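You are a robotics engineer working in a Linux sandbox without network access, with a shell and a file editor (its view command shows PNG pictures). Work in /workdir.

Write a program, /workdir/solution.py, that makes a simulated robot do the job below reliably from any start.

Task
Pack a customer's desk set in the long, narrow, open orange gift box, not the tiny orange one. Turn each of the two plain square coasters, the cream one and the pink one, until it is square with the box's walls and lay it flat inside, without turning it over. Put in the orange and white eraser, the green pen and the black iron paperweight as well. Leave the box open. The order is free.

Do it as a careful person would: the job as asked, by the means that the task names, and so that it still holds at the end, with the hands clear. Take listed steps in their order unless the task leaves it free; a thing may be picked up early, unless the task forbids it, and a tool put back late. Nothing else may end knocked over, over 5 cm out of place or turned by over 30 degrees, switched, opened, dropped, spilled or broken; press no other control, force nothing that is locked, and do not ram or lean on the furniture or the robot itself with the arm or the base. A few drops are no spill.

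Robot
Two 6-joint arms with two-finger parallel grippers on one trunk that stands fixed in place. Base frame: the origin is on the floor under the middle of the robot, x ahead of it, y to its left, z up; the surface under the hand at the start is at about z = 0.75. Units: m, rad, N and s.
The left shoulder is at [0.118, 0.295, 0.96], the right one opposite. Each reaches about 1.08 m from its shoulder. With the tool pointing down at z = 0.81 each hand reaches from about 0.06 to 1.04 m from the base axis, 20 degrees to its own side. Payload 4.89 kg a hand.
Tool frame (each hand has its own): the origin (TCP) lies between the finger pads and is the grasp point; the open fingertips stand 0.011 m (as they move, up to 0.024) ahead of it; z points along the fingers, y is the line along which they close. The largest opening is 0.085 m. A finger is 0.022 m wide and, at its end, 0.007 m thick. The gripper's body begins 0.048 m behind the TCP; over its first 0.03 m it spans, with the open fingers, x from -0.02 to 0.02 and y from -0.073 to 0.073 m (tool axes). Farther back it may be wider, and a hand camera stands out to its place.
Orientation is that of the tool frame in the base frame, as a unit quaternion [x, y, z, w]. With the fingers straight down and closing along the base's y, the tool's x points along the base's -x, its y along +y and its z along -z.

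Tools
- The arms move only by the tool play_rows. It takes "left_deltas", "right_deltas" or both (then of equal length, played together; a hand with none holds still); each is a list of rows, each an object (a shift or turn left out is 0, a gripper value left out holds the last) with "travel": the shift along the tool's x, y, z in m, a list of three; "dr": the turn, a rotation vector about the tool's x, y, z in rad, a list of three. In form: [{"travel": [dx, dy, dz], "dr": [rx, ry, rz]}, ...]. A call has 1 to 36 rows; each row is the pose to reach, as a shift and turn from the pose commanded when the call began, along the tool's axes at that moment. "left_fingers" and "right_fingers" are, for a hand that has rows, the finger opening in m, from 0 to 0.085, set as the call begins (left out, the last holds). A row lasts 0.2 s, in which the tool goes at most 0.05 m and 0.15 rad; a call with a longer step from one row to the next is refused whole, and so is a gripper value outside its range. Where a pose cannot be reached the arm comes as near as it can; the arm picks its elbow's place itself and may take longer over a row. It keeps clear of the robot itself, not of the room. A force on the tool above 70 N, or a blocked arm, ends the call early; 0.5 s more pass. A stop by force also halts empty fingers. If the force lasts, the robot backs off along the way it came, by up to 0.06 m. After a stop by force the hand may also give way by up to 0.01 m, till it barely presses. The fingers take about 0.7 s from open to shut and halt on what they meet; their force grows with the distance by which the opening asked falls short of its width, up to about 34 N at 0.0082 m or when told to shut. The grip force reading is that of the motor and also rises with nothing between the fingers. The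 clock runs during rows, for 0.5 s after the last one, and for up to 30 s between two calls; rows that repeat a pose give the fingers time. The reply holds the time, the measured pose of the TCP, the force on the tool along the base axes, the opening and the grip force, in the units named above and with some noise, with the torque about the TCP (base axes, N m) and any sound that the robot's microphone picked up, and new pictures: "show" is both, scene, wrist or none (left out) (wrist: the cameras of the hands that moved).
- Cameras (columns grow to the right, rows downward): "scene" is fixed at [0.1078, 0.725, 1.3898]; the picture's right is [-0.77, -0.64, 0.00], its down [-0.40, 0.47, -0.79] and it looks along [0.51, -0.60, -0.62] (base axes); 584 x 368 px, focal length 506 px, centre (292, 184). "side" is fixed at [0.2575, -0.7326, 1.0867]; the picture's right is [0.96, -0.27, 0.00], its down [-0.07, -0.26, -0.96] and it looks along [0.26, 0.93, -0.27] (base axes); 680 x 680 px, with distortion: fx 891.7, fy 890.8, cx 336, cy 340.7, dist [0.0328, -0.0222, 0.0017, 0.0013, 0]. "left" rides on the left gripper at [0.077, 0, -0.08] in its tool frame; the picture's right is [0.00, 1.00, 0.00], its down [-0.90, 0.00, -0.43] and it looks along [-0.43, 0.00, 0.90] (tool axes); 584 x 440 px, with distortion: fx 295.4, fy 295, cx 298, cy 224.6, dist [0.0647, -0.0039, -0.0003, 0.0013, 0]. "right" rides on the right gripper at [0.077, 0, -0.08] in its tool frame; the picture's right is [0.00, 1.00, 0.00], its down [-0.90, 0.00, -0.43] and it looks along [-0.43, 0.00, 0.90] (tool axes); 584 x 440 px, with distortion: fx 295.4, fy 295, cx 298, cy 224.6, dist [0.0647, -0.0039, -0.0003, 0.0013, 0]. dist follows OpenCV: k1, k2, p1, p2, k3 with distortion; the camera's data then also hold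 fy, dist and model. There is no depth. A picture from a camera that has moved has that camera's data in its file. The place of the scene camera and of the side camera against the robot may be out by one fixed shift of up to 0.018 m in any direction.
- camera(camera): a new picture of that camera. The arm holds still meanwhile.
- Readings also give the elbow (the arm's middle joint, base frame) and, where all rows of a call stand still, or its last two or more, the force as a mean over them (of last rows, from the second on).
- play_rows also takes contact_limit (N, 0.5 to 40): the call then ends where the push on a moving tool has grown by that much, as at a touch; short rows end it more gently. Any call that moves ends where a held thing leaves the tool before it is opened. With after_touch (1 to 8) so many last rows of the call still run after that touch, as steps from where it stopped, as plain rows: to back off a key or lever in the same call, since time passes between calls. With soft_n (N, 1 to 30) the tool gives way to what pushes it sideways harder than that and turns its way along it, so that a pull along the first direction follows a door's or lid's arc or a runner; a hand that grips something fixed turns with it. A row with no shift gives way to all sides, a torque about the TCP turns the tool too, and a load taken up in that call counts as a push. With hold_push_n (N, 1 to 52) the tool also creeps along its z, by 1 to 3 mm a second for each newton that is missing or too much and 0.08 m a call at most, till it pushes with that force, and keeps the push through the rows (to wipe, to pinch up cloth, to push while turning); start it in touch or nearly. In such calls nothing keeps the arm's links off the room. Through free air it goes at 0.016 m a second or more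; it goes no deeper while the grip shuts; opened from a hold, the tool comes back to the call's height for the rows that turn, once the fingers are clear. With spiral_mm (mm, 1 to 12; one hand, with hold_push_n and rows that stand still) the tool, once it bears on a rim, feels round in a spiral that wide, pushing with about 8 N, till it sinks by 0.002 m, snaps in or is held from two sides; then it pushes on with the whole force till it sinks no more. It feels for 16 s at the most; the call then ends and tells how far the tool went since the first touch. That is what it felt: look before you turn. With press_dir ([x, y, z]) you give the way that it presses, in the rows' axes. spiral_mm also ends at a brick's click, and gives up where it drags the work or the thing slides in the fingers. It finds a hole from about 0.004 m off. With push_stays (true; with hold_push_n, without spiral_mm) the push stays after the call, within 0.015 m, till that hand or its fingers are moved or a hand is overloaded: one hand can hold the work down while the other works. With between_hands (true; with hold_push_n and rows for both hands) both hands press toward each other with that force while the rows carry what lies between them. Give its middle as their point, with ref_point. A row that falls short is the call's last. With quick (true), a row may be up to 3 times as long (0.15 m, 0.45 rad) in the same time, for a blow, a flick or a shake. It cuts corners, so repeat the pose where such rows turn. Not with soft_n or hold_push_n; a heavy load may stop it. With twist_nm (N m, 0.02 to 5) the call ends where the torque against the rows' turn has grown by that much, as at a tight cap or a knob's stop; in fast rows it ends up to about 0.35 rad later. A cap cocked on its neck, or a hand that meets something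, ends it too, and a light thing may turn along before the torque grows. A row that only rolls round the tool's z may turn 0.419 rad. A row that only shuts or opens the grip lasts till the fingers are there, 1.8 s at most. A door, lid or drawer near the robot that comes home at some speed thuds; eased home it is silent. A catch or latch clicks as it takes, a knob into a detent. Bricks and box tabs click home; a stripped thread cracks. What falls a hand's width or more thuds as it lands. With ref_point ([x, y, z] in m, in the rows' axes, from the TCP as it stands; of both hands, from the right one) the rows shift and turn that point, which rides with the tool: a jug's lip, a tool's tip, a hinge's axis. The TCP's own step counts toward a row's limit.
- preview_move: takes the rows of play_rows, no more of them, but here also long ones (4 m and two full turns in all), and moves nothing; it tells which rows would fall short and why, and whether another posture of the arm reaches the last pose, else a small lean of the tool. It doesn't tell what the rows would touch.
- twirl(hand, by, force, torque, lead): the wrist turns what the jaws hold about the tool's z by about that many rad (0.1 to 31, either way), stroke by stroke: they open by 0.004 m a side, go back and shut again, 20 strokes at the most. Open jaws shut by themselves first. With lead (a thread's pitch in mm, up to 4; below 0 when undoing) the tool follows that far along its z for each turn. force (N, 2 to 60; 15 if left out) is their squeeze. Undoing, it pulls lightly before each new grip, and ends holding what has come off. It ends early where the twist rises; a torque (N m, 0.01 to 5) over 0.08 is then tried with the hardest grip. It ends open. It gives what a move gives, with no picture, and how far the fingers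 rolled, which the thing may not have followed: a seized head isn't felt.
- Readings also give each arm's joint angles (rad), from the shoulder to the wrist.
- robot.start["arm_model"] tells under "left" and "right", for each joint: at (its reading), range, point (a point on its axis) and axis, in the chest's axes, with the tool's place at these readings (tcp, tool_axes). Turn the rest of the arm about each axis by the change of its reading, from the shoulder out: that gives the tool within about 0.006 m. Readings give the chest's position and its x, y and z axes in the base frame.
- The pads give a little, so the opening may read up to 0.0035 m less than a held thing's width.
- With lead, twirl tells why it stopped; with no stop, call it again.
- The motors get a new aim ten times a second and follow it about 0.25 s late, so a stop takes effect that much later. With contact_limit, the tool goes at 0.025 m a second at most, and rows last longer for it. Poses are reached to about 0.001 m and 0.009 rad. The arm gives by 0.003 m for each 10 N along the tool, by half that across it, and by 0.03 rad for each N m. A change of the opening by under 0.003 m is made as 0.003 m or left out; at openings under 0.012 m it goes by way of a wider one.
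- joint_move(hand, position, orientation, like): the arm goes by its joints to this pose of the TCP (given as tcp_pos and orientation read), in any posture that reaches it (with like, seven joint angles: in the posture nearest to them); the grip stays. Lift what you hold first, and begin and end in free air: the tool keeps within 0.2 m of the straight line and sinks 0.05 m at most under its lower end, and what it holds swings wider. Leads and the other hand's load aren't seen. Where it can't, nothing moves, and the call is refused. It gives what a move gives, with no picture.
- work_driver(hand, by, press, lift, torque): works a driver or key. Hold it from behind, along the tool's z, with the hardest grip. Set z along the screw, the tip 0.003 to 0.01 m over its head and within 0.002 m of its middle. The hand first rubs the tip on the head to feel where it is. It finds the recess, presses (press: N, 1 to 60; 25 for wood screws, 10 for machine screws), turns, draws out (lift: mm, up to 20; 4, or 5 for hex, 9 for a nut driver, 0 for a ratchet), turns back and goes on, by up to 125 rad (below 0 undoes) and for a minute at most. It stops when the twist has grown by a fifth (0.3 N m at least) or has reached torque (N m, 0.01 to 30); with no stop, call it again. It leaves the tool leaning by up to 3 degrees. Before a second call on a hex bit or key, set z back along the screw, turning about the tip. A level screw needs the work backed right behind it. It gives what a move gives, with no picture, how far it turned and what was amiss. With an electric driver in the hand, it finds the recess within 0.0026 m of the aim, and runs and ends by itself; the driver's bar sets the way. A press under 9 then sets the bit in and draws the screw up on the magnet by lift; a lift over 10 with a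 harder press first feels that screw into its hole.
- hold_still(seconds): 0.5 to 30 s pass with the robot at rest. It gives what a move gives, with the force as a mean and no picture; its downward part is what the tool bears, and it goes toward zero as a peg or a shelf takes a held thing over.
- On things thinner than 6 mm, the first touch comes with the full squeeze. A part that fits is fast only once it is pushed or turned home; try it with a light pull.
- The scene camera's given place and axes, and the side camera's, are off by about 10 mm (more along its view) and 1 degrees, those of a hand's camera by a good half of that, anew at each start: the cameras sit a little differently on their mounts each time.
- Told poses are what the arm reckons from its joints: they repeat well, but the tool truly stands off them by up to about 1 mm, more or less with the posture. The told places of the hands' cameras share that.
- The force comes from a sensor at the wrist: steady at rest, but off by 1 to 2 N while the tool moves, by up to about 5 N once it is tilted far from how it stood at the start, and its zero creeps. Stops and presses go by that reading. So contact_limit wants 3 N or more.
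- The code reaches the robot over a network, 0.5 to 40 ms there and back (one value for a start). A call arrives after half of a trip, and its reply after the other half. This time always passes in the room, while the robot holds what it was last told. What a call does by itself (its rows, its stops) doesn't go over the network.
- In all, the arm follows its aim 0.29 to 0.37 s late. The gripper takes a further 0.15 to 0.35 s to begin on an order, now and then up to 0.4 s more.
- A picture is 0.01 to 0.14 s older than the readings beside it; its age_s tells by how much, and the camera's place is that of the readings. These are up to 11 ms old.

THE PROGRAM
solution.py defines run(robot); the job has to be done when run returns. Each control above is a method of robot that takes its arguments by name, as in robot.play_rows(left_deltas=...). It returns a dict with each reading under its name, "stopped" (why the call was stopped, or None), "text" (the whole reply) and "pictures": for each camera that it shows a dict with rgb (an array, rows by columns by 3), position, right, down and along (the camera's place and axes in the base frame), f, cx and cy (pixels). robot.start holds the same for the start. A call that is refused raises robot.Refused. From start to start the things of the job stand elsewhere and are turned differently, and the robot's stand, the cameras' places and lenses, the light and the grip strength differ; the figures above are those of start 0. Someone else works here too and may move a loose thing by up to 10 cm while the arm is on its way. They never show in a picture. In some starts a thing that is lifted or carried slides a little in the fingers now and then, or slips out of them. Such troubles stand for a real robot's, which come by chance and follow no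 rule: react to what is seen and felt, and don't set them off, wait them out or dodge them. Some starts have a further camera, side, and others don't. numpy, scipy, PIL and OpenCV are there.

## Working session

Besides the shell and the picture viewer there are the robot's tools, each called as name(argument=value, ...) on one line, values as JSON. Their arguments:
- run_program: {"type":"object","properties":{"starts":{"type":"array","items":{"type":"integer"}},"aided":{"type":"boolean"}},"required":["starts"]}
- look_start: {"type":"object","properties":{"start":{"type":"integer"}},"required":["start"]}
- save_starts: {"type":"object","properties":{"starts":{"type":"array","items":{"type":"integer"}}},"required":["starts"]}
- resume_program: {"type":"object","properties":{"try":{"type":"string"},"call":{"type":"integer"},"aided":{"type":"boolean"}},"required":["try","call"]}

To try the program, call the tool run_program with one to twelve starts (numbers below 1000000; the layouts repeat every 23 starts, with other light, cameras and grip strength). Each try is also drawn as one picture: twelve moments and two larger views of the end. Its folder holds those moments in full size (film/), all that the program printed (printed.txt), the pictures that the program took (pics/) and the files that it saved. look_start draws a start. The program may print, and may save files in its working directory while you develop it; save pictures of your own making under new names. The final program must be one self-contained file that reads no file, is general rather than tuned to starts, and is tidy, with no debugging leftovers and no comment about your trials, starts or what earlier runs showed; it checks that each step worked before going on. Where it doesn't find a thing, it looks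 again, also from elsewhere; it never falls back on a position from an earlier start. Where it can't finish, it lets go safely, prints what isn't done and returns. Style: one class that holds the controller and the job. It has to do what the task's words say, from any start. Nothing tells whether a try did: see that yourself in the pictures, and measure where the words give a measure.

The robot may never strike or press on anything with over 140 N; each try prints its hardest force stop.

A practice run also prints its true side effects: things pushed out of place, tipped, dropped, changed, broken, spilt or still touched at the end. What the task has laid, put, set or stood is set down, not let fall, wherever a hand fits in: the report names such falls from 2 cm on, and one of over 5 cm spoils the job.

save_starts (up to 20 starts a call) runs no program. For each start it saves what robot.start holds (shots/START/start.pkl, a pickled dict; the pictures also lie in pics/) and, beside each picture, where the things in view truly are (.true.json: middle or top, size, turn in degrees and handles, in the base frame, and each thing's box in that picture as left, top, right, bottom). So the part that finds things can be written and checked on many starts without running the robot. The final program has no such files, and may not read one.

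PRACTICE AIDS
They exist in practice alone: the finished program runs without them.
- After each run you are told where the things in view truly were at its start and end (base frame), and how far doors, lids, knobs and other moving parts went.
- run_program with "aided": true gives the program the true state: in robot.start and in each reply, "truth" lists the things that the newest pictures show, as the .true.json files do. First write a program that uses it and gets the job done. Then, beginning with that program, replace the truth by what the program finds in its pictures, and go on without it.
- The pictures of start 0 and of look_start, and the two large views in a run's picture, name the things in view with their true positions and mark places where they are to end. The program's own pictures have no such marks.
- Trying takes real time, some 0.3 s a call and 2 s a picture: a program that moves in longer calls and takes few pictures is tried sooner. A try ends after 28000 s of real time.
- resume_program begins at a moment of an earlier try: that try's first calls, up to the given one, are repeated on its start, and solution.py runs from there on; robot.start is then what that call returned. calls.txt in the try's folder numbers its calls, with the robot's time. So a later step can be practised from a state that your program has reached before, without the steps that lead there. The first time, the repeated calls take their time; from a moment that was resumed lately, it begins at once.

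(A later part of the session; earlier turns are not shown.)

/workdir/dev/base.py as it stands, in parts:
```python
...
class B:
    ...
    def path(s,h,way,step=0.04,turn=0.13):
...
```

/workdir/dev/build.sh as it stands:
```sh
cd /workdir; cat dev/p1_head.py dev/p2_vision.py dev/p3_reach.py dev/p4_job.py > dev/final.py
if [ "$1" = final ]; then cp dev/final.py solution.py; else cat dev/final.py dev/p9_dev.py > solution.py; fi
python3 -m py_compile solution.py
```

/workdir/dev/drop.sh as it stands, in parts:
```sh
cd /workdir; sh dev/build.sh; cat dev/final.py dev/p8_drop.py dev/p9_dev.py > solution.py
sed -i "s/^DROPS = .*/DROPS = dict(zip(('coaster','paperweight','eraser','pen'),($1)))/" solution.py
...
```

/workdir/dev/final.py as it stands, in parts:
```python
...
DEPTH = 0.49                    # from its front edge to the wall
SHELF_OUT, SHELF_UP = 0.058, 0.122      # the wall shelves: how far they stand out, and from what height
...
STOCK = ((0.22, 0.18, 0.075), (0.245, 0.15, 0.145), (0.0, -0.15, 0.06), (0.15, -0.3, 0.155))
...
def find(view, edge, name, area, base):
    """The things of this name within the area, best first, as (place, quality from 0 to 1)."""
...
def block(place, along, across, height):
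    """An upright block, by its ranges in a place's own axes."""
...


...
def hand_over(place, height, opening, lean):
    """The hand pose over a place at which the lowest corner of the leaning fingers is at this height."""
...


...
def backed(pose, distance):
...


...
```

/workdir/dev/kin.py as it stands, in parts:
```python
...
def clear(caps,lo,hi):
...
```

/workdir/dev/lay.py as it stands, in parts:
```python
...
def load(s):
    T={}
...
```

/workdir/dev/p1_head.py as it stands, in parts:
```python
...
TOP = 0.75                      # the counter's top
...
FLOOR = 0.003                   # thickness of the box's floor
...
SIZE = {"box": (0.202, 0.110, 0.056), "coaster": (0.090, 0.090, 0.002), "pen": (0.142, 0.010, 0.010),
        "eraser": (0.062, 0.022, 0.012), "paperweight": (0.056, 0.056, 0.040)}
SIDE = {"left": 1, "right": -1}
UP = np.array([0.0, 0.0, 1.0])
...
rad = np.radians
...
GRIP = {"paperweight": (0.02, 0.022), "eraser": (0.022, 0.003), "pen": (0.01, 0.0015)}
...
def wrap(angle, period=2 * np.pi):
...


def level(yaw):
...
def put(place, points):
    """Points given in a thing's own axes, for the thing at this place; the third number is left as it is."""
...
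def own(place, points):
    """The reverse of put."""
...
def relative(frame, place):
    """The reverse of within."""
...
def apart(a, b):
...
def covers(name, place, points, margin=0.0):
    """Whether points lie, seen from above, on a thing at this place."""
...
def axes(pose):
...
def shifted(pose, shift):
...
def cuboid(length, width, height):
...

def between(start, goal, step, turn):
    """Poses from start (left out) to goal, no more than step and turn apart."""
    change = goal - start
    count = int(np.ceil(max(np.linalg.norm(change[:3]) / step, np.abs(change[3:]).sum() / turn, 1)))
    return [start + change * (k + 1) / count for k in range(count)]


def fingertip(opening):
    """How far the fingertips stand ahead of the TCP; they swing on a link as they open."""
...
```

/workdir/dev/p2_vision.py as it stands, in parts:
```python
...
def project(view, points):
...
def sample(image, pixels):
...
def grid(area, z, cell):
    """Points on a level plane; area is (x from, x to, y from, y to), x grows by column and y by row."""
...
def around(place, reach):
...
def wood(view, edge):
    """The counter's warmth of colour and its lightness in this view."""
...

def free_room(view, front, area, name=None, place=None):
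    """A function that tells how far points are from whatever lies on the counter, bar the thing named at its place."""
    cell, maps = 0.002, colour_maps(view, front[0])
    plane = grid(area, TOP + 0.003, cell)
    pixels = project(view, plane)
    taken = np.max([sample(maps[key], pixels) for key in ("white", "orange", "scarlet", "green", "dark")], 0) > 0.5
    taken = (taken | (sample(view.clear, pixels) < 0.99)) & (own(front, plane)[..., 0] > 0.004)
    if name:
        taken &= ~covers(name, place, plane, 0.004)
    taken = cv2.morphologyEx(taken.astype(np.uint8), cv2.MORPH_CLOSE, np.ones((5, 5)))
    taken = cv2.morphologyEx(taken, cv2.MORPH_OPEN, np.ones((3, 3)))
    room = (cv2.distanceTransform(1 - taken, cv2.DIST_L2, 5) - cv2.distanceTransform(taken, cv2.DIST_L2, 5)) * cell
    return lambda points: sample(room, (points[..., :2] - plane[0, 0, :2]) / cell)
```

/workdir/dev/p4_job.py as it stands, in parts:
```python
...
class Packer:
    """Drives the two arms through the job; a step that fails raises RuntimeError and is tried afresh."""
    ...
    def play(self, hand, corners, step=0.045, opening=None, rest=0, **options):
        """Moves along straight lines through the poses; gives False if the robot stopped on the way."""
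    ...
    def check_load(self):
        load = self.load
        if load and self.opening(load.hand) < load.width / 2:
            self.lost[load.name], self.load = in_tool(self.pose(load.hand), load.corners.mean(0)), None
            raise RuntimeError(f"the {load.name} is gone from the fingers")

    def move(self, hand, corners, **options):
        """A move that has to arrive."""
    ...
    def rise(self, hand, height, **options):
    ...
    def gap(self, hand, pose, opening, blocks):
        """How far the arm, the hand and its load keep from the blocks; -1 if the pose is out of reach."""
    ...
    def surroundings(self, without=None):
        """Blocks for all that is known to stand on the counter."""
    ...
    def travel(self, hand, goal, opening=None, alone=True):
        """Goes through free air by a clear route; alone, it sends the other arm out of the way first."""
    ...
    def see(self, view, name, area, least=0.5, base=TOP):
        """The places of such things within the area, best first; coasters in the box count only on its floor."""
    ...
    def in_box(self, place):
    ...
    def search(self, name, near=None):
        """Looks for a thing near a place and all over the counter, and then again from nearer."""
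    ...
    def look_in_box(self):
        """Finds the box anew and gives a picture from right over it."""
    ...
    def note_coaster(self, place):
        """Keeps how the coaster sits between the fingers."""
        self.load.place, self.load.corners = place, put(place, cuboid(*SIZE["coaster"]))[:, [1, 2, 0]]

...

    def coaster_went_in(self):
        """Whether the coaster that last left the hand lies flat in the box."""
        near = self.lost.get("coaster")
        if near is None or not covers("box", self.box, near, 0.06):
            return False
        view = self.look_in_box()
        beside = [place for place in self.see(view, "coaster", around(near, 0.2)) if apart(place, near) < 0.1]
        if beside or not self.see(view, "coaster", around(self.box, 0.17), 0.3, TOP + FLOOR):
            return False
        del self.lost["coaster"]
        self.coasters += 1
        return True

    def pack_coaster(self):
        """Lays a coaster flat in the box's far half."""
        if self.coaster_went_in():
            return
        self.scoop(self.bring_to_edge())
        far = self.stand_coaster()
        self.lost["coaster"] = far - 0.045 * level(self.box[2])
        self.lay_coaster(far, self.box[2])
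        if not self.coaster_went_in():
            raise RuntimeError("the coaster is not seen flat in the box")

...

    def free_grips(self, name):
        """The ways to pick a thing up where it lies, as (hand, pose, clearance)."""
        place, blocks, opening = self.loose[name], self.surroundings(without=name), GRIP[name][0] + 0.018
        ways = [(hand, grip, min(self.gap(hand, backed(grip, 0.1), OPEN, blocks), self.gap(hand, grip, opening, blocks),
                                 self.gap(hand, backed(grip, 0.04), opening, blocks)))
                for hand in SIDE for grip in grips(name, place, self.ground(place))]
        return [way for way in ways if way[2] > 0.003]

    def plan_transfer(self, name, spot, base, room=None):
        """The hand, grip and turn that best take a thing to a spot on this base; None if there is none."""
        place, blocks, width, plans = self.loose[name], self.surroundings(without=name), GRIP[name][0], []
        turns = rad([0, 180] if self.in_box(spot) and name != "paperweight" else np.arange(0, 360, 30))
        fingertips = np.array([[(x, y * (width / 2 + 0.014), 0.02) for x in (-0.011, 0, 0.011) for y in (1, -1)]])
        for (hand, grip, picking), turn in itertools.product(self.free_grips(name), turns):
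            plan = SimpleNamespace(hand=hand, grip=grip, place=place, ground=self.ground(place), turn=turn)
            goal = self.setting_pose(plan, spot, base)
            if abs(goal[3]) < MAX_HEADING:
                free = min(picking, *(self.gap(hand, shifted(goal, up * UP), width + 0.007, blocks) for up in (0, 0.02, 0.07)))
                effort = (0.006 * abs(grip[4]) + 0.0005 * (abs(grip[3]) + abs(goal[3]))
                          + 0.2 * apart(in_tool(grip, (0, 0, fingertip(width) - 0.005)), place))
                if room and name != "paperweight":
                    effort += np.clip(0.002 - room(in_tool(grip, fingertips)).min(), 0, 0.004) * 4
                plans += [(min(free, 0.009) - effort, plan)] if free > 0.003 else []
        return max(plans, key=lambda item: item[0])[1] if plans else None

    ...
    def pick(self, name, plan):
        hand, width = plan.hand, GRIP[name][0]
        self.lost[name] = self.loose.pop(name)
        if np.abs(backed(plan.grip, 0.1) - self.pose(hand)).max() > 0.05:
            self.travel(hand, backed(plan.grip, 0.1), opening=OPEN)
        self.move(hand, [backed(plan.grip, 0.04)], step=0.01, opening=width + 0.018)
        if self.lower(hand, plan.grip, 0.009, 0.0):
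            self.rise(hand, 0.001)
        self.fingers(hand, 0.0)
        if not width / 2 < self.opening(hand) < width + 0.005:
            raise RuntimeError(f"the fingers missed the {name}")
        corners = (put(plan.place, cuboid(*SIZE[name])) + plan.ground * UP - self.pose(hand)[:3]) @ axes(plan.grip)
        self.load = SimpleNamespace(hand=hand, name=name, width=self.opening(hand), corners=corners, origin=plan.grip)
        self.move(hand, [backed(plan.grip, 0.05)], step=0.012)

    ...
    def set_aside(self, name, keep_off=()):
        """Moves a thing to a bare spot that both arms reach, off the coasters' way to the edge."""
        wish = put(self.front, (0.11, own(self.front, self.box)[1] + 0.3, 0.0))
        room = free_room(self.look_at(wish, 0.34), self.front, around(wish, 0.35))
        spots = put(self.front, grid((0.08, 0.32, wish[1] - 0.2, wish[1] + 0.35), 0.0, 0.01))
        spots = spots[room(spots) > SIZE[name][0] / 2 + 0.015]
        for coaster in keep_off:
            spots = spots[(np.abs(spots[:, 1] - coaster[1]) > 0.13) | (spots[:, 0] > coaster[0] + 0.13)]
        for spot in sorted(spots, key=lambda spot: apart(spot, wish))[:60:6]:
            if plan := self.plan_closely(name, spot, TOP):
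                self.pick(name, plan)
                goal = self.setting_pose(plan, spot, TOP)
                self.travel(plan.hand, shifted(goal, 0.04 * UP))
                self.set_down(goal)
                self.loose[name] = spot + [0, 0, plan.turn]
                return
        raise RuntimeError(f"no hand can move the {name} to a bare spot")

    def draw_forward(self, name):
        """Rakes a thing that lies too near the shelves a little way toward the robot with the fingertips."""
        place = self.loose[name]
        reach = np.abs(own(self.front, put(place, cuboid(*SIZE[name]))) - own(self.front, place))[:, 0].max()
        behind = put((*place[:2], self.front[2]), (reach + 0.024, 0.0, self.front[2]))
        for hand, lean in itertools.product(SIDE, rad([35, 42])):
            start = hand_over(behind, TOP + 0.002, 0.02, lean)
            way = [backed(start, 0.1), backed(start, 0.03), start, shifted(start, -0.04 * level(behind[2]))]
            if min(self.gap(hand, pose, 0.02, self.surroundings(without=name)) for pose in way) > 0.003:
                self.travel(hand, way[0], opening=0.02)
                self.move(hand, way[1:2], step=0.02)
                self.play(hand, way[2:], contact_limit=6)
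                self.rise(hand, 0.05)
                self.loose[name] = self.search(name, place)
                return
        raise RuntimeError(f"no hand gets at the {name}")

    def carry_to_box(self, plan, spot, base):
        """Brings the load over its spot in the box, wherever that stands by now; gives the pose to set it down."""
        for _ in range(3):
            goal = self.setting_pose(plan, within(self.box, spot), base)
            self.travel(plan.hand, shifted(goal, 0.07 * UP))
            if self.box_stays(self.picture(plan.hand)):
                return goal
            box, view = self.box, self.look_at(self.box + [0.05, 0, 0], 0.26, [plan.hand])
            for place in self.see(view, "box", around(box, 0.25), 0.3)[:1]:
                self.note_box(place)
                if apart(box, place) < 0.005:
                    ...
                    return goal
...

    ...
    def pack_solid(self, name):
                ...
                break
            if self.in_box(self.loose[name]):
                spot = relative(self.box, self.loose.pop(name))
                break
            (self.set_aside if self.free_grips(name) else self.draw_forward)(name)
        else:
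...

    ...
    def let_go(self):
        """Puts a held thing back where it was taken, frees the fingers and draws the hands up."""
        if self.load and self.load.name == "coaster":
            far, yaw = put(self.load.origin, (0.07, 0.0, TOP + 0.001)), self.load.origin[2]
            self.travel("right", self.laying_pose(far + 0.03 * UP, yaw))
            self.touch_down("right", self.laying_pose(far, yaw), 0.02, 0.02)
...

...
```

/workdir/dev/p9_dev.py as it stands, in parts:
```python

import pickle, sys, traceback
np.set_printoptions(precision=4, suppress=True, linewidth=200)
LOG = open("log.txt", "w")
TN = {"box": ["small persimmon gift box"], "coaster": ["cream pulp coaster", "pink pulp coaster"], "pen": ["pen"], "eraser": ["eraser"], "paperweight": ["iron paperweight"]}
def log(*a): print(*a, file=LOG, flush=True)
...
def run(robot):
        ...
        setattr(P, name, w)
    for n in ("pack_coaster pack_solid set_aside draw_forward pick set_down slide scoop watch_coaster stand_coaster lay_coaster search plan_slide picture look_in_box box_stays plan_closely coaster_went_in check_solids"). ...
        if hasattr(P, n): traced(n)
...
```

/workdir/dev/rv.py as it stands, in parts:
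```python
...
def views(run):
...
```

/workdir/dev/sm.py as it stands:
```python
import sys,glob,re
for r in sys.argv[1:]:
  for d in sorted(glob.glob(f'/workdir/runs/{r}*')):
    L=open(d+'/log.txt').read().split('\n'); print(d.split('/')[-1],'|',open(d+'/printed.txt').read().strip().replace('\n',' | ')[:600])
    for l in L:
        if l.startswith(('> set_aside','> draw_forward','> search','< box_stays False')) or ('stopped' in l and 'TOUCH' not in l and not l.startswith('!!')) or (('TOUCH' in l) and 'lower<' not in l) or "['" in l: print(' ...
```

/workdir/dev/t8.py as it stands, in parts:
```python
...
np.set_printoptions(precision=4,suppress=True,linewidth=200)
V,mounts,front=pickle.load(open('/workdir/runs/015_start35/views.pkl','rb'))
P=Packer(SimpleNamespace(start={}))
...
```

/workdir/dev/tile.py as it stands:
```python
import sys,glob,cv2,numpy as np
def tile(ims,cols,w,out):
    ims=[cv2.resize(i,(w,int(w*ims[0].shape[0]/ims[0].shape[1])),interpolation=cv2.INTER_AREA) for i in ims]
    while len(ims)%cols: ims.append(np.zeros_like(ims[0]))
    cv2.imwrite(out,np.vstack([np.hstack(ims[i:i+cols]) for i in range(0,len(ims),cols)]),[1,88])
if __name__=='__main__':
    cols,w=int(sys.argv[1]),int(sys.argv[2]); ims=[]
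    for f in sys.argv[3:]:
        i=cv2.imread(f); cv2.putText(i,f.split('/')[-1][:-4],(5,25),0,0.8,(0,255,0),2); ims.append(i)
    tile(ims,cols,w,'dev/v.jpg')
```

```bash
cd /workdir && python3 - <<'E'
p='dev/p1_head.py'; s=open(p).read()
s=s.replace('''def between(start''','''def ribs(name):
    """Points along the long edges of a thing, in its own axes."""
    return np.linspace(*cuboid(*SIZE[name]).reshape(2, 4, 3), 9).reshape(-1, 3)


def between(start''')
open(p,'w').write(s)

p='dev/p2_vision.py'; s=open(p).read()
s=s.replace('''def free_room(view''','''def leaning_coaster(view, edge, near, flat):
    """The rough place of a pale sheet near a point that is none of the coasters seen flat; None if there is none."""
    pale = (view.warm < wood(view, edge)[0] - 0.17) * view.clear
    for place in flat:
        outline = project(view, put(place, cuboid(0.098, 0.098, 0.006)) + TOP * UP)
        cv2.fillConvexPoly(pale, cv2.convexHull(outline.astype(np.int32)), 0)
    cell, sheets = 0.002, []
    plane = grid(around(near, 0.16), TOP + SIZE["box"][2] / 2, cell)
    pale = cv2.morphologyEx((sample(pale, project(view, plane)) > 0.5).astype(np.uint8), cv2.MORPH_OPEN, np.ones((5, 5)))
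    for contour in cv2.findContours(pale, cv2.RETR_EXTERNAL, cv2.CHAIN_APPROX_SIMPLE)[0]:
        middle, sides, angle = cv2.minAreaRect(contour)
        place = np.array([*(plane[0, 0, :2] + np.array(middle) * cell), rad(angle)])
        if cv2.contourArea(contour) * cell ** 2 > 0.002 and 0.07 < max(sides) * cell < 0.125 and apart(place, near) < 0.09:
            sheets.append(place)
    return min(sheets, key=lambda place: apart(place, near), default=None)


def free_room(view''')
open(p,'w').write(s)

p='dev/p4_job.py'; s=open(p).read()
def sub(a,b,new):
    global s
    s=s[:s.index(a)]+new+s[s.index(b):]
s=s.replace("put(place, cuboid(*SIZE[\"coaster\"]))[:, [1, 2, 0]]","put(place, ribs(\"coaster\"))[:, [1, 2, 0]]")
s=s.replace("corners = (put(plan.place, cuboid(*SIZE[name])) + plan.ground","points = (put(plan.place, ribs(name)) + plan.ground").replace("corners=corners, origin","points=points, origin").replace("load.corners","load.points")
sub("    def coaster_went_in(self):","    def pack_coaster(self):",'''    def flatten_coaster(self, place):
        """Presses on a coaster that leans on the box and draws it off the wall, inside with a turn toward square."""
        x, y, yaw = relative(self.box, place)
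        if self.in_box(place):
            way, yaw = np.array([-np.sign(x), 0.0, 0.0]), wrap(yaw, np.pi / 2)
            x, y = np.clip(x, -0.06, 0.06), np.clip(0.1 * yaw * way[0], -0.022, 0.022)
        else:
            way = np.sign([x, y, 0.0]) * ([1, 0, 0] if abs(x) - SIZE["box"][0] / 2 > abs(y) - SIZE["box"][1] / 2 else [0, 1, 0])
            x, y, _ = np.array([x, y, 0.0]) + 0.012 * way
        poses = [np.array([*put(self.box, (x, y, TOP + 0.006 + fingertip(0.0))), wrap(self.box[2] + turn, np.pi), 0, 0])
                 for turn in (0, np.pi / 2)]
        pose = max(poses, key=lambda pose: self.gap("right", pose, 0.0, self.surroundings()))
        self.travel("right", shifted(pose, 0.07 * UP), opening=0.0)
        self.play("right", [pose], step=0.003, contact_limit=3)
        self.play("right", [shifted(self.pose("right"), 0.035 * put((0, 0, self.box[2]), way))], step=0.003, hold_push_n=3)
        self.rise("right", 0.07)

    def coaster_went_in(self):
        """Whether the coaster that last left the hand lies flat in the box; one that leans on it is laid flat first."""
        near = self.lost.get("coaster")
        if near is None or not covers("box", self.box, near, 0.07):
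            return False
        for _ in range(4):
            view = self.look_in_box()
            inside = self.see(view, "coaster", around(self.box, 0.17), 0.3, TOP + FLOOR)
            beside = self.see(view, "coaster", around(near, 0.2))
            leaning = leaning_coaster(view, self.front[0], near, inside + beside)
            if leaning is None:
                break
            self.flatten_coaster(leaning)
            near = self.lost["coaster"] = leaning
        if not inside or any(apart(place, near) < 0.1 for place in beside):
            return False
        del self.lost["coaster"]
        self.coasters += 1
        return True

''')
s=s.replace('''    def free_grips(self, name):
        """The ways to pick a thing up where it lies, as (hand, pose, clearance)."""
        place, blocks, opening = self.loose[name], self.surroundings(without=name), GRIP[name][0] + 0.018
''','''    def free_grips(self, name, place):
        """The ways to pick a thing up at a place, as (hand, pose, clearance)."""
        blocks, opening = self.surroundings(without=name), GRIP[name][0] + 0.018
''').replace("itertools.product(self.free_grips(name), turns)","itertools.product(self.free_grips(name, place), turns)")
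s=s.replace('''rad([0, 180] if self.in_box(spot) and name != "paperweight" else np.arange(0, 360, 30))''','''rad(np.arange(0, 360, 30 if name == "paperweight" else 180))''')
s=s.replace('''        spots = spots[room(spots) > SIZE[name][0] / 2 + 0.015]
''','''        spots = np.vstack([spots[room(spots) > 0.04] + [0, 0, yaw] for yaw in rad([0, 90])])
''').replace('''        for spot in sorted(spots, key=lambda spot: apart(spot, wish))[:60:6]:
''','''        spots = [spot for spot in spots if room(put(spot, ribs(name))[None]).min() > 0.02]
        for spot in sorted(spots, key=lambda spot: apart(spot, wish))[:110:11]:
''')
sub("    def draw_forward(self, name):","    def carry_to_box(self",'''    def rake(self, name):
        """Pushes a thing that the fingers can't get round, with their tips, a little way toward where they can."""
        place, blocks = self.loose[name], self.surroundings(without=name)
        for distance, yaw in itertools.product((0.03, 0.06, 0.1), self.front[2] + rad([180, 90, 135, -135, -90, 45])):
            goal = place + distance * level(yaw)
            if own(self.front, goal)[0] < 0.05 or not self.free_grips(name, goal):
                continue
            reach = own((*place[:2], yaw), put(place, ribs(name)))[:, 0].max()
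            behind = (*(place - (reach + 0.024) * level(yaw))[:2], wrap(yaw, np.pi))
            for lean, hand in itertools.product(rad([0, 35, 42]), SIDE):
                start = hand_over(behind, TOP + 0.002, 0.02, lean)
                way = [backed(start, 0.1), backed(start, 0.03), start, shifted(start, 0.04 * level(yaw))]
                if min(self.gap(hand, pose, 0.02, blocks) for pose in way) > 0.003:
                    self.travel(hand, way[0], opening=0.02)
                    self.move(hand, way[1:2], step=0.01, contact_limit=5)
                    self.play(hand, way[2:], contact_limit=6)
                    self.rise(hand, 0.05)
                    self.loose[name] = self.search(name, place)
                    return
        raise RuntimeError(f"no hand gets at the {name}")

''')
s=s.replace('''            if self.in_box(self.loose[name]):
                spot''','''            if covers("box", self.box, put(self.loose[name], ribs(name))).all():
                spot''').replace("(self.set_aside if self.free_grips(name) else self.draw_forward)(name)","(self.set_aside if self.free_grips(name, self.loose[name]) else self.rake)(name)")
s=s.replace('''draws the hands up."""
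        if self.load and''','''draws the hands up."""
        if self.load and self.pose(self.load.hand)[2] < TOP + 0.1:
            self.rise(self.load.hand, 0.06, contact_limit=8)
        if self.load and''')
open(p,'w').write(s)
for p in ('dev/p8_drop.py','dev/p9_dev.py','dev/sm.py'):
    s=open(p).read().replace('load.corners','load.points').replace('draw_forward','rake').replace('coaster_went_in check_solids','coaster_went_in flatten_coaster check_solids'); open(p,'w').write(s)
E
sh dev/build.sh; python3 dev/tp.py | tail -24 | cut -c1-150 | grep -c NONE; cat > dev/t11.py <<'E'
import sys,re; sys.path.insert(0,'/workdir/dev')
from rv import *
import glob,os
for d in sorted(glob.glob('/workdir/runs/01[567]*')):
    run=os.path.basename(d); V=views(run); L=open(d+'/log.txt').read().split('\n')
    ns=[int(re.search(r'#(\d+)',l)[1]) for a in re.findall(r'> coaster_went_in\n> look_in_box.*?< coaster_went_in','\n'.join(L),re.S) for l in a.split('\n') if 'camera' in l]
    if run.startswith('017'): ns.append(sorted(V)[-2])
    o=[]
    for n in ns:
        v=V[n].make(); P=Packer(SimpleNamespace(start={})); P.front=v.front; P.box=V[n].box
        cs=[t for k,t in V[n].truth.items() if 'coaster' in k]; near=np.array(min(cs,key=lambda t:apart(t['centre'],P.box))['centre'])
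        fl=P.see(v,'coaster',around(P.box,.17),.3,TOP+FLOOR)+P.see(v,'coaster',around(near,.2))
        r=leaning_coaster(v,v.front[0],near,fl); o.append('%d:%d %s'%(n,len(fl),'-' if r is None else (relative(P.box,r),near)))
    print(run,*o)
E
python3 dev/t11.py
```

```text
1
015_start26 77:1 - 127:1 -
015_start28 88:1 - 139:1 -
015_start35
015_start37 100:1 - 150:1 -
016_start35 86:1 - 136:1 -
016_start39 77:2 - 130:1 -
016_start40 77:1 - 116:1 -
016_start41 77:1 - 118:1 -
016_start42 77:1 - 148:1 -
016_start43 77:1 - 127:1 -
016_start44 83:2 - 125:1 -
016_start45 77:2 - 130:1 -
017_start46 80:1 - 83:1 -
017_start47 65:1 (array([ 0.1352, -0.0161, -0.0046]), array([ 0.477, -0.131,  0.779]))
017_start48 81:1 - 84:1 -
017_start49 65:1 -
017_start50 76:1 (array([ 0.143 ,  0.0179, -0.1442]), array([ 0.572, -0.143,  0.751]))
017_start51 96:1 - 99:1 -
017_start52 77:1 -
017_start53 65:1 -
017_start54 109:0 -
017_start55 65:1 -
```

```bash
cd /workdir && python3 dev/tp.py | grep NONE | cut -c1-170; python3 - <<'E'
import sys; sys.path.insert(0,'/workdir/dev')
from rv import *
V=views('017_start49'); v=V[65].make(); b=V[65].box
for base in (TOP,TOP+FLOOR): print([(relative(b,p),round(q,2)) for p,q in find(v,v.front[0],'coaster',around(b,.25),base)])
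print(wood(v,v.front[0]), v.warm[130:200:10,290:400:15].round(2))
print(leaning_coaster(v,v.front[0],np.array([.533,-.299,0]),[]))
E
grep -h -A4 "> look_in_box" runs/01[56]*/log.txt >/dev/null; for f in runs/016*/log.txt; do sed -n '/> lay_coaster/,/< coaster_went_in/p' $f | grep "find coaster" | sed 's/\[[^]]*\]//g' | tr '\n' ' ' | cut -c1-330; echo; done
```

```text
12 az  27 lay 0.024 scoop .........x | pap l [0 0 0] 0.007 | era l [69  0  0] 0.009 | pen NONE R 1.3s
[(array([ 0.0385,  0.0048, -0.4386]), np.float64(0.46)), (array([ 0.2094, -0.0252, -0.4319]), np.float64(0.22)), (array([-0.0552, -0.153 , -1.5838]), np.float64(0.17)), (array([-0.2138, -0.0897, -0.2205]), np.float64(0.1))]
[(array([ 0.0382,  0.0047, -0.4379]), np.float64(0.48)), (array([ 0.2139, -0.0278, -0.4313]), np.float64(0.25)), (array([-0.055 , -0.1518, -1.5838]), np.float64(0.16)), (array([-0.2117, -0.0892, -0.2103]), np.float64(0.11))]
(np.float32(0.74496007), np.float32(5.292004)) [[1.79 0.5  0.51 0.51 0.51 0.5  0.43 1.33]
 [1.61 0.52 0.52 0.51 0.51 0.51 0.49 0.49]
 [1.83 0.54 0.53 0.53 0.54 0.53 0.51 0.53]
 [0.6  0.56 0.56 0.57 0.56 0.56 0.54 1.21]
 [0.63 0.6  0.6  0.61 0.62 0.6  0.57 1.76]
 [0.65 0.65 0.67 0.69 0.68 0.63 1.46 1.97]
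 [1.04 0.74 0.73 0.75 0.74 0.67 1.69 2.  ]]
[ 0.5109 -0.287   1.4289]
   find coaster  q1.00 err(0.5 0.7 0.6)    find coaster  q0.93 err(-0.2 0.5 0.6)    find coaster  q0.95 err(0.9 0.9 0.7)    find coaster  q0.93 err(0.2 0.8 0.6) 

   find coaster  q0.85 err(-0.9 0.6 0.5)  q0.75 err(0.3 0.3 0.2)    find coaster  q0.70 err(-0.2 -0.1 0.2)    find coaster  q0.73 err(0.4 0.9 -0.2)    find coaster  q0.68 err(-0.1 0.5 -0.2) 

   find coaster  q0.91 err(-0.1 0.6 0.5)  q0.10 err(152.3 -114.5 -3.6)    find coaster  q0.86 err(-0.2 0.1 0.5)    find coaster  q0.94 err(-0.8 0.4 0.3)  q0.11 err(152.6 -117.8 -2.5)    find coaster  q0.88 err(0.1 0.9 0.3) 

   find coaster  q1.00 err(-0.6 -0.3 -0.4)    find coaster  q1.00 err(-0.6 -0.7 -0.4)  q0.11 err(88.8 88.4 -3.2)    find coaster  q1.00 err(-0.3 0.2 -0.4)    find coaster  q1.00 err(-0.4 -0.2 -0.3)  q0.11 err(91.2 80.8 -2.6) 

   find coaster  q0.84 err(0.5 0.6 -0.4)  q0.12 err(158.6 -104.4 5.6)    find coaster  q0.77 err(0.2 0.1 -0.4)    find coaster  q0.94 err(1.0 0.9 0.2)  q0.14 err(159.5 -105.9 5.3)    find coaster  q0.85 err(0.6 0.5 0.2) 

   find coaster  q0.66 err(1.3 -0.5 0.2)    find coaster  q0.62 err(0.8 -0.9 0.2)    find coaster  q0.77 err(0.5 0.4 0.4)    find coaster  q0.73 err(-0.0 0.0 0.4) 

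   find coaster  q1.00 err(-0.7 -0.4 0.4)  q0.98 err(-0.7 0.8 0.4)  q0.15 err(-35.0 18.4 0.4)    find coaster  q0.89 err(-1.4 0.5 0.4)  q0.14 err(-19.2 -35.8 0.7)    find coaster  q1.00 err(-0.4 1.0 -0.2)    find coaster  q1.00 err(1.0 0.7 0.8) 

   find coaster  q0.91 err(0.2 -0.0 -0.0)  q0.85 err(0.7 -0.2 0.4)  q0.17 err(42.8 -0.5 0.7)    find coaster  q0.82 err(0.6 -0.6 0.4)    find coaster  q0.92 err(0.4 0.5 0.4)    find coaster  q0.90 err(0.2 0.1 0.4) 
```

```bash
cd /workdir && python3 - <<'E'
p='dev/p2_vision.py'; s=open(p).read()
a=s.index("def leaning_coaster"); b=s.index("    for contour in cv2.findContours")
s=s[:a]+'''def leaning_coaster(view, edge, box, near, flat):
    """The rough place of a pale sheet near a point that is none of the coasters seen flat; None if there is none."""
    shown, cell, sheets = view.clear.copy(), 0.002, []
    for place in flat:
        outline = project(view, put(place, cuboid(0.098, 0.098, 0.006)) + TOP * UP)
        cv2.fillConvexPoly(shown, cv2.convexHull(outline.astype(np.int32)), 0)
    plane = grid(around(near, 0.16), TOP + SIZE["box"][2] / 2, cell)
    pixels, limit = project(view, plane), wood(view, edge)[0] + np.where(covers("box", box, plane), 0.25, -0.17)
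    pale = (sample(view.warm, pixels) < limit) & (sample(shown, pixels) > 0.99)
    pale = cv2.morphologyEx(pale.astype(np.uint8), cv2.MORPH_OPEN, np.ones((5, 5)))
'''+s[b:]
open(p,'w').write(s)
p='dev/p4_job.py'; s=open(p).read()
s=s.replace('''            inside = self.see(view, "coaster", around(self.box, 0.17), 0.3, TOP + FLOOR)
''','''            inside = [place for place in self.see(view, "coaster", around(self.box, 0.17), 0.35, TOP + FLOOR)
                      if abs(wrap(place[2] - self.box[2], np.pi / 2)) < rad(10)]
''').replace("leaning_coaster(view, self.front[0], near,","leaning_coaster(view, self.front[0], self.box, near,")
open(p,'w').write(s)
p='dev/t11.py'; s=open(p).read()
s=s.replace("fl=P.see(v,'coaster',around(P.box,.17),.3,TOP+FLOOR)","fl=[p for p in P.see(v,'coaster',around(P.box,.17),.35,TOP+FLOOR) if abs(wrap(p[2]-P.box[2],np.pi/2))<.17]").replace("v.front[0],near","v.front[0],P.box,near"); open(p,'w').write(s)
E
sh dev/build.sh; python3 dev/t11.py | grep array
cat > dev/p7_resume.py <<'E'


def _resume(self):
    import pickle
    V, self.mounts, self.front = pickle.load(open("/workdir/runs/" + RUN + "/views.pkl", "rb"))
    self.box = V[-1]["box"]; wide = (-2, 2)
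    self.fixed = [block((0, 0, 0), (-0.15, 0.15), (-0.52, 0.52), (0.7, 0.8)), block(self.front, (DEPTH - 0.005, 1.0), wide, (TOP, 2.0)), block(self.front, (DEPTH - SHELF_OUT - 0.004, 1.0), wide, (TOP + SHELF_UP, 2.0))]
    self.fixed += [block(self.front, (x, 1.0), (-2.0, own(self.front, self.box)[1] + left), (TOP, TOP + height)) for x, left, height in STOCK]
    self.lost["coaster"] = np.array(NEAR)
    print(self.coaster_went_in())
Packer.run = lambda s: _resume(s)
E
cat > dev/res.sh <<'E'
cd /workdir; sh dev/build.sh
python3 - "$1" "$2" <<'P'
import sys,pickle
V,m,f=pickle.load(open('/workdir/runs/'+sys.argv[1]+'/views.pkl','rb'))
r=open('dev/p7_resume.py').read().replace('''    import pickle
    V, self.mounts, self.front = pickle.load(open("/workdir/runs/" + RUN + "/views.pkl", "rb"))
    self.box = V[-1]["box"]''','    self.mounts={h:np.array(v) for h,v in %r.items()}; self.front=np.array(%r); self.box=np.array(%r)'%({h:v.tolist() for h,v in m.items()},f.tolist(),V[-1]['box'].tolist())).replace('NEAR','[%s,0]'%sys.argv[2])
open('solution.py','w').write(open('dev/final.py').read()+r+open('dev/p9_dev.py').read())
P
E
sh dev/res.sh 017_start49 0.533,-0.299; grep -n -A4 "^DROP" runs/017_start49/log.txt runs/017_start47/log.txt | cut -c1-150
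```

```text
017_start47 65:1 (array([ 0.1353, -0.0162, -0.0046]), array([ 0.477, -0.131,  0.779]))
017_start49 65:0 (array([ 0.0384,  0.0023, -0.499 ]), array([ 0.533, -0.299,  0.781]))
017_start50 76:1 (array([ 0.1425,  0.018 , -0.1442]), array([ 0.572, -0.143,  0.751]))
runs/017_start49/log.txt:94:DROP coaster out -0.039
runs/017_start49/log.txt-95-  #60 move<_move r 16 t106  [ 0.5227 -0.3063  0.8904] [-11.  -0.  45.] F [-1.0, -1.7, 0.0] w 0.002 g 20.4  
runs/017_start49/log.txt-96-  #61 move<_move r 4 t108 {'right_fingers': 0.014} [ 0.5227 -0.3063  0.8902] [-11.  -0.  45.] F [-1.5, -1.5, -0.5] w 0.014
runs/017_start49/log.txt-97-  #62 move<_move r 1 t109 {'right_fingers': 0.0} [ 0.5227 -0.3063  0.8902] [-11.  -0.  45.] F [-1.4, -1.2, -0.6] w 0.0 g 2
runs/017_start49/log.txt-98-!! stand_coaster RuntimeError('the coaster is gone from the fingers')
--
runs/017_start47/log.txt:94:DROP coaster out -0.022
runs/017_start47/log.txt-95-  #60 move<_move r 17 t111  [ 0.4522 -0.223   0.8901] [-19.   1.  45.] F [-0.8, -0.1, -0.5] w 0.0019 g 23.0  
runs/017_start47/log.txt-96-  #61 move<_move r 4 t113 {'right_fingers': 0.014} [ 0.4522 -0.2229  0.89  ] [-19.   1.  45.] F [-0.4, -0.2, 0.0] w 0.0141
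runs/017_start47/log.txt-97-  #62 move<_move r 1 t115 {'right_fingers': 0.0} [ 0.4522 -0.223   0.89  ] [-19.   1.  45.] F [-0.3, 0.0, -0.1] w 0.0 g 23
runs/017_start47/log.txt-98-!! stand_coaster RuntimeError('the coaster is gone from the fingers')
```

resume_program(try="017_start49", call=68, aided=true)

```text
start 49: the program ran to its end; ended at 134 s after 11 calls; force stops 0; side effects: none; picture: runs/019_start49/film.png
truly, at the start (base frame, m): cream pulp coaster middle [0.564, -0.101, 0.751], turned -23.0 degrees; small persimmon gift box top [0.537, -0.334, 0.753], turned -88.0 degrees; pink pulp coaster middle [0.454, 0.066, 0.751], turned -66.0 degrees; pen middle [0.431, 0.304, 0.755], turned 84.0 degrees; eraser middle [0.576, 0.45, 0.756], turned 57.0 degrees; iron paperweight middle [0.782, 0.24, 0.77], turned 18.0 degrees; orange trinket box lid middle [0.708, -0.273, 0.857], turned -88.0 degrees; small persimmon gift box middle [0.537, -0.334, 0.778], turned -88.0 degrees; orange trinket box middle [0.782, -0.27, 0.841], turned -88.0 degrees; large persimmon gift box lid middle [0.74, -0.305, 0.794], turned -89.0 degrees; blossom letter envelope pack middle [0.877, -0.091, 0.967], turned -90.0 degrees; lozenge greeting card pack middle [0.74, 0.0, 0.753], turned -89.0 degrees; grass letter envelope pack middle [0.877, 0.367, 1.163], turned -90.0 degrees; large persimmon gift box middle [0.74, -0.305, 0.784], turned -89.0 degrees; vine letter envelope pack middle [0.879, 0.528, 1.163], turned -90.0 degrees; grass greeting card pack middle [0.585, 0.31, 0.753], turned -91.0 degrees
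truly, at the end (base frame, m): cream pulp coaster middle [0.564, -0.101, 0.751], turned -23.0 degrees; small persimmon gift box top [0.538, -0.345, 0.753], turned -88.0 degrees; pink pulp coaster middle [0.538, -0.331, 0.754], turned -6.0 degrees; pen middle [0.431, 0.304, 0.755], turned 84.0 degrees; eraser middle [0.576, 0.45, 0.756], turned 57.0 degrees; iron paperweight middle [0.782, 0.24, 0.77], turned 18.0 degrees; orange trinket box lid middle [0.708, -0.273, 0.857], turned -88.0 degrees; small persimmon gift box middle [0.538, -0.345, 0.778], turned -88.0 degrees; large persimmon gift box lid middle [0.74, -0.305, 0.794], turned -89.0 degrees; orange trinket box middle [0.782, -0.27, 0.841], turned -88.0 degrees; large persimmon gift box middle [0.74, -0.305, 0.784], turned -89.0 degrees; small persimmon gift box lid middle [0.6, -0.53, 0.772], turned 0.0 degrees; lozenge postcard pack middle [0.879, -0.332, 1.054], turned -90.0 degrees; fern postcard pack middle [0.876, -0.485, 1.054], turned -90.0 degrees; wave greeting card pack middle [0.482, 0.56, 0.753], turned -90.0 degrees; blossom letter envelope pack middle [0.877, -0.091, 0.967], turned -90.0 degrees
truly, parts that move: twelfth counter door turns from 0 (shut) to 100 (open) degrees: 0 at the start, 0 to 0 on the way, 0 at the end
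True
```

```bash
cd /workdir && python3 - <<'E'
p='dev/p4_job.py'; s=open(p).read()
a=s.index("    def flatten_coaster"); b=s.index("    def coaster_went_in")
s=s[:a]+'''    def flatten_coaster(self, place):
        """Presses on a coaster that leans on the box and draws it off the wall; inside, it turns it square as well."""
        x, y, yaw = relative(self.box, place)
        if self.in_box(place):
            way, askew = np.array([-np.sign(x), 0.0, 0.0]), wrap(yaw, np.pi / 2)
            x, y = np.clip(x, -0.06, 0.06), np.clip(0.1 * askew * way[0], -0.022, 0.022)
        else:
            at_end = abs(x) - SIZE["box"][0] / 2 > abs(y) - SIZE["box"][1] / 2
            way, askew = np.sign([x * at_end, y * (not at_end), 0.0]), 0.0
            x, y = np.array([x, y]) + 0.012 * way[:2]
        poses = [np.array([*put(self.box, (x, y, TOP + 0.006 + fingertip(0.0))), wrap(self.box[2] + turn, np.pi), 0, 0])
                 for turn in (0, np.pi / 2)]
        pose = max(poses, key=lambda pose: self.gap("right", pose, 0.0, self.surroundings()))
        self.travel("right", shifted(pose, 0.07 * UP), opening=0.0)
        self.play("right", [shifted(pose, -0.004 * UP)], step=0.003, contact_limit=3)
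        stroke = np.array([*put((0, 0, self.box[2]), 0.035 * way), -np.clip(askew, -0.2, 0.2), 0, 0])
        self.play("right", [self.pose("right") + stroke], step=0.003, hold_push_n=3)
        self.rise("right", 0.07)

'''+s[b:]
s=s.replace("np.pi / 2)) < rad(10)]","np.pi / 2)) < rad(5)]")
open(p,'w').write(s)
E
sh dev/res.sh 017_start49 0.533,-0.299
```

```text
(no output)
```

resume_program(try="017_start49", call=68, aided=true)

```text
start 49: the program ran to its end; ended at 182 s after 32 calls; force stops 0; side effects: none; picture: runs/020_start49/film.png
truly, at the start (base frame, m): cream pulp coaster middle [0.564, -0.101, 0.751], turned -23.0 degrees; small persimmon gift box top [0.537, -0.334, 0.753], turned -88.0 degrees; pink pulp coaster middle [0.454, 0.066, 0.751], turned -66.0 degrees; pen middle [0.431, 0.304, 0.755], turned 84.0 degrees; eraser middle [0.576, 0.45, 0.756], turned 57.0 degrees; iron paperweight middle [0.782, 0.24, 0.77], turned 18.0 degrees; orange trinket box lid middle [0.708, -0.273, 0.857], turned -88.0 degrees; small persimmon gift box middle [0.537, -0.334, 0.778], turned -88.0 degrees; orange trinket box middle [0.782, -0.27, 0.841], turned -88.0 degrees; large persimmon gift box lid middle [0.74, -0.305, 0.794], turned -89.0 degrees; blossom letter envelope pack middle [0.877, -0.091, 0.967], turned -90.0 degrees; lozenge greeting card pack middle [0.74, 0.0, 0.753], turned -89.0 degrees; grass letter envelope pack middle [0.877, 0.367, 1.163], turned -90.0 degrees; large persimmon gift box middle [0.74, -0.305, 0.784], turned -89.0 degrees; vine letter envelope pack middle [0.879, 0.528, 1.163], turned -90.0 degrees; grass greeting card pack middle [0.585, 0.31, 0.753], turned -91.0 degrees
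truly, at the end (base frame, m): cream pulp coaster middle [0.564, -0.101, 0.751], turned -23.0 degrees; small persimmon gift box top [0.541, -0.347, 0.753], turned -86.0 degrees; pink pulp coaster middle [0.542, -0.35, 0.754], turned -2.0 degrees; pen middle [0.431, 0.304, 0.755], turned 84.0 degrees; eraser middle [0.576, 0.45, 0.756], turned 57.0 degrees; iron paperweight middle [0.782, 0.24, 0.77], turned 18.0 degrees; small persimmon gift box middle [0.541, -0.347, 0.778], turned -86.0 degrees; orange trinket box lid middle [0.708, -0.273, 0.857], turned -88.0 degrees; large persimmon gift box lid middle [0.74, -0.305, 0.794], turned -89.0 degrees; large persimmon gift box middle [0.74, -0.305, 0.784], turned -89.0 degrees; small persimmon gift box lid middle [0.6, -0.532, 0.772], turned 1.0 degrees; orange trinket box middle [0.782, -0.27, 0.841], turned -88.0 degrees; wave greeting card pack middle [0.482, 0.56, 0.753], turned -90.0 degrees; fern greeting card pack middle [0.48, 0.8, 0.753], turned -90.0 degrees; lozenge postcard pack middle [0.879, -0.332, 1.054], turned -90.0 degrees; blossom greeting card pack middle [0.582, 0.6, 0.753], turned -87.0 degrees
False
```

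```bash
cd /workdir && cut -c1-200 runs/020_start49/log.txt | grep -v "move<\|picture"; sh dev/res.sh 017_start47 0.47,-0.19
```

```text
> coaster_went_in
> look_in_box
  #3 camera right box[0.537, -0.334, 0.778] y-88 t0 cream[0.564, -0.101, 0.751] y-23 t0 pink[0.533, -0.299, 0.781] y-27 t27 pen[0.431, 0.304, 0.755] y84 t0 eraser[0.576, 0.45, 0.756] y57 t0 paperweigh
   find box [ 0.536  -0.3329  1.6071] q0.93 err(-1.0 1.1 0.1) [ 0.5343 -0.2876  1.6077] q0.23 err(-2.7 46.4 0.1) [ 0.5832 -0.3778  0.0355] q0.17 err(46.2 -43.8 -90.0) [ 0.4923 -0.381   0.0343] q0.16 e
< look_in_box namespace(rgb=array([[[ 98,  48,  17],         [ 99,  48,  16],         [ 99,  48,  16],         ...,         [157,  97,  57],         [156,  96,  57],         [158,  99,  59]],         
   find coaster [ 0.5293 -0.2956  1.1662] q0.47 err(-3.7 3.4 3.8) [ 0.4292 -0.2049  1.5174] q0.04 err(-103.8 94.1 23.9)
   find coaster [ 0.5292 -0.2952  1.1667] q0.46 err(-3.8 3.8 3.8) [ 0.6904 -0.3834  0.0235] q0.17 err(157.4 -84.4 28.3) [ 0.5466 -0.1388  1.1728] q0.11 err(-17.4 -37.8 0.2)
> flatten_coaster [ 0.5315 -0.2952  1.1563]
  #5 flatten_coaster<w r 20 t125 {'contact_limit': 3} [ 0.5133 -0.2959  0.7913] [ 2.  0. -0.] F [0.2, -0.2, -0.1] w 0.0 g 20.9  
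  #6 flatten_coaster<w r 5 t127 {'contact_limit': 3} [ 0.5128 -0.296   0.7788] [ 2. -0. -0.] F [-0.2, -0.7, 1.0] w 0.0 g 17.0 stopped in row 5 (right hand): TOUCH; the commanded pose now lies on the r
  #7 flatten_coaster<w r 17 t131 {'hold_push_n': 3} [ 0.5142 -0.3313  0.7786] [13. -0.  0.] F [-0.4, 1.3, 2.9] w 0.0 g 16.9  
> look_in_box
  #11 camera right box[0.538, -0.339, 0.778] y-88 t0 pink[0.539, -0.331, 0.754] y-5 t0
   find box [ 0.5374 -0.3382  1.6122] q0.99 err(-0.6 0.8 0.4) [ 0.5385 -0.3632  1.6121] q0.31 err(0.5 -24.2 0.4) [ 0.5353 -0.2863  1.6121] q0.24 err(-2.7 52.7 0.4) [ 0.5437 -0.4701  1.6246] q0.10 err(
< look_in_box namespace(rgb=array([[[ 95,  48,  18],         [ 96,  48,  18],         [ 94,  46,  16],         ...,         [141,  86,  50],         [142,  87,  50],         [146,  89,  53]],         
   find coaster [ 0.5377 -0.3301  1.4813] q1.00 err(-1.3 0.9 -0.1) [ 0.4304 -0.2117  1.5209] q0.05 err(-108.6 119.3 2.1)
   find coaster [ 0.5379 -0.33    1.4814] q1.00 err(-1.1 1.0 -0.1) [ 0.6905 -0.3831  0.0237] q0.17 err(151.5 -52.1 6.4) [ 0.5489 -0.1331  1.1752] q0.14 err(-15.1 -32.1 0.3)
> flatten_coaster [ 0.5361 -0.3303  1.4758]
  #13 flatten_coaster<w r 20 t143 {'contact_limit': 3} [ 0.524  -0.3305  0.7918] [ 3.  0. -0.] F [0.0, -0.3, 0.5] w 0.0 g 19.5  
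  #14 flatten_coaster<w r 5 t145 {'contact_limit': 3} [ 0.5237 -0.3315  0.779 ] [ 2. -0. -0.] F [-0.7, 0.1, 2.6] w 0.0 g 19.7 stopped in row 5 (right hand): TOUCH; the commanded pose now lies on the r
  #15 flatten_coaster<w r 12 t148 {'hold_push_n': 3} [ 0.5244 -0.3665  0.7788] [10. -0.  0.] F [-1.1, 1.8, 3.0] w 0.0 g 17.2  
> look_in_box
  #19 camera right box[0.54, -0.356, 0.778] y-87 t0 pink[0.541, -0.353, 0.754] y-4 t0
   find box [ 0.5395 -0.3556  1.6227] q0.98 err(-0.5 0.4 -0.0) [ 0.5419 -0.4021  1.6234] q0.28 err(1.9 -46.1 0.0) [ 0.5374 -0.3161  1.6219] q0.26 err(-2.6 39.9 -0.1) [ 0.5826 -0.3067  0.0515] q0.15 er
< look_in_box namespace(rgb=array([[[ 89,  43,  14],         [ 91,  45,  16],         [ 91,  46,  16],         ...,         [141,  87,  50],         [139,  85,  49],         [138,  84,  48]],         
   find coaster [ 0.5399 -0.352  -0.0729] q1.00 err(-1.1 1.0 -0.2) [ 0.4269 -0.2334  1.6204] q0.06 err(-114.1 119.6 6.8)
   find coaster [ 0.5401 -0.3521  1.4979] q1.00 err(-0.9 0.9 -0.2) [ 0.6904 -0.3807  0.0238] q0.17 err(149.4 -27.7 5.4)
> flatten_coaster [ 0.5383 -0.3511  1.4877]
  #21 flatten_coaster<w r 20 t160 {'contact_limit': 3} [ 0.5262 -0.3521  0.7913] [3. 0. 0.] F [-0.8, 0.8, 0.4] w 0.0 g 21.6  
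  #22 flatten_coaster<w r 5 t161 {'contact_limit': 3} [ 0.526  -0.3516  0.7787] [ 3. -0. -0.] F [-1.2, -0.2, 0.6] w 0.0 g 16.8 stopped in row 5 (right hand): TOUCH; the commanded pose now lies on the 
  #23 flatten_coaster<w r 12 t164 {'hold_push_n': 3} [ 0.5275 -0.3864  0.7788] [11. -0.  0.] F [-1.3, 2.0, 4.2] w 0.0 g 16.9  
> look_in_box
  #27 camera right box[0.542, -0.37, 0.778] y-87 t0 pink[0.543, -0.376, 0.754] y-3 t0
   find box [ 0.5412 -0.3695  1.63  ] q0.97 err(-0.8 0.5 0.4) [ 0.5432 -0.4044  1.6304] q0.30 err(1.2 -34.4 0.4) [ 0.5388 -0.3295  1.6294] q0.25 err(-3.2 40.5 0.4) [ 0.5839 -0.3205  0.0584] q0.15 err(
< look_in_box namespace(rgb=array([[[ 97,  49,  17],         [ 96,  48,  16],         [ 95,  47,  16],         ...,         [149,  95,  57],         [149,  93,  56],         [146,  91,  54]],         
   find coaster [ 0.5419 -0.3751 -0.051 ] q1.00 err(-1.1 0.9 0.1) [ 0.4279 -0.246   1.6256] q0.05 err(-115.1 130.0 6.1)
   find coaster [ 0.5421 -0.3753  1.5198] q1.00 err(-0.9 0.7 0.1) [ 0.5911 -0.2048  0.0431] q0.14 err(27.1 -103.8 25.5) [ 0.6981 -0.3735  1.3289] q0.07 err(155.1 2.5 -10.9)
> flatten_coaster [ 0.5402 -0.3739  1.5182]
  #29 flatten_coaster<w r 20 t176 {'contact_limit': 3} [ 0.5528 -0.3735  0.7909] [ 3. -0.  0.] F [0.7, 0.0, 1.4] w 0.0 g 13.9  
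  #30 flatten_coaster<w r 5 t178 {'contact_limit': 3} [ 0.5529 -0.3734  0.7786] [ 4.  0. -0.] F [0.0, 0.2, 1.1] w 0.0 g 16.9 stopped in row 5 (right hand): TOUCH; the commanded pose now lies on the ro
  #31 flatten_coaster<w r 12 t181 {'hold_push_n': 3} [ 0.5503 -0.3387  0.7787] [10. -0. -0.] F [-0.3, -1.0, 1.1] w 0.0 g 17.5  
< coaster_went_in False
```

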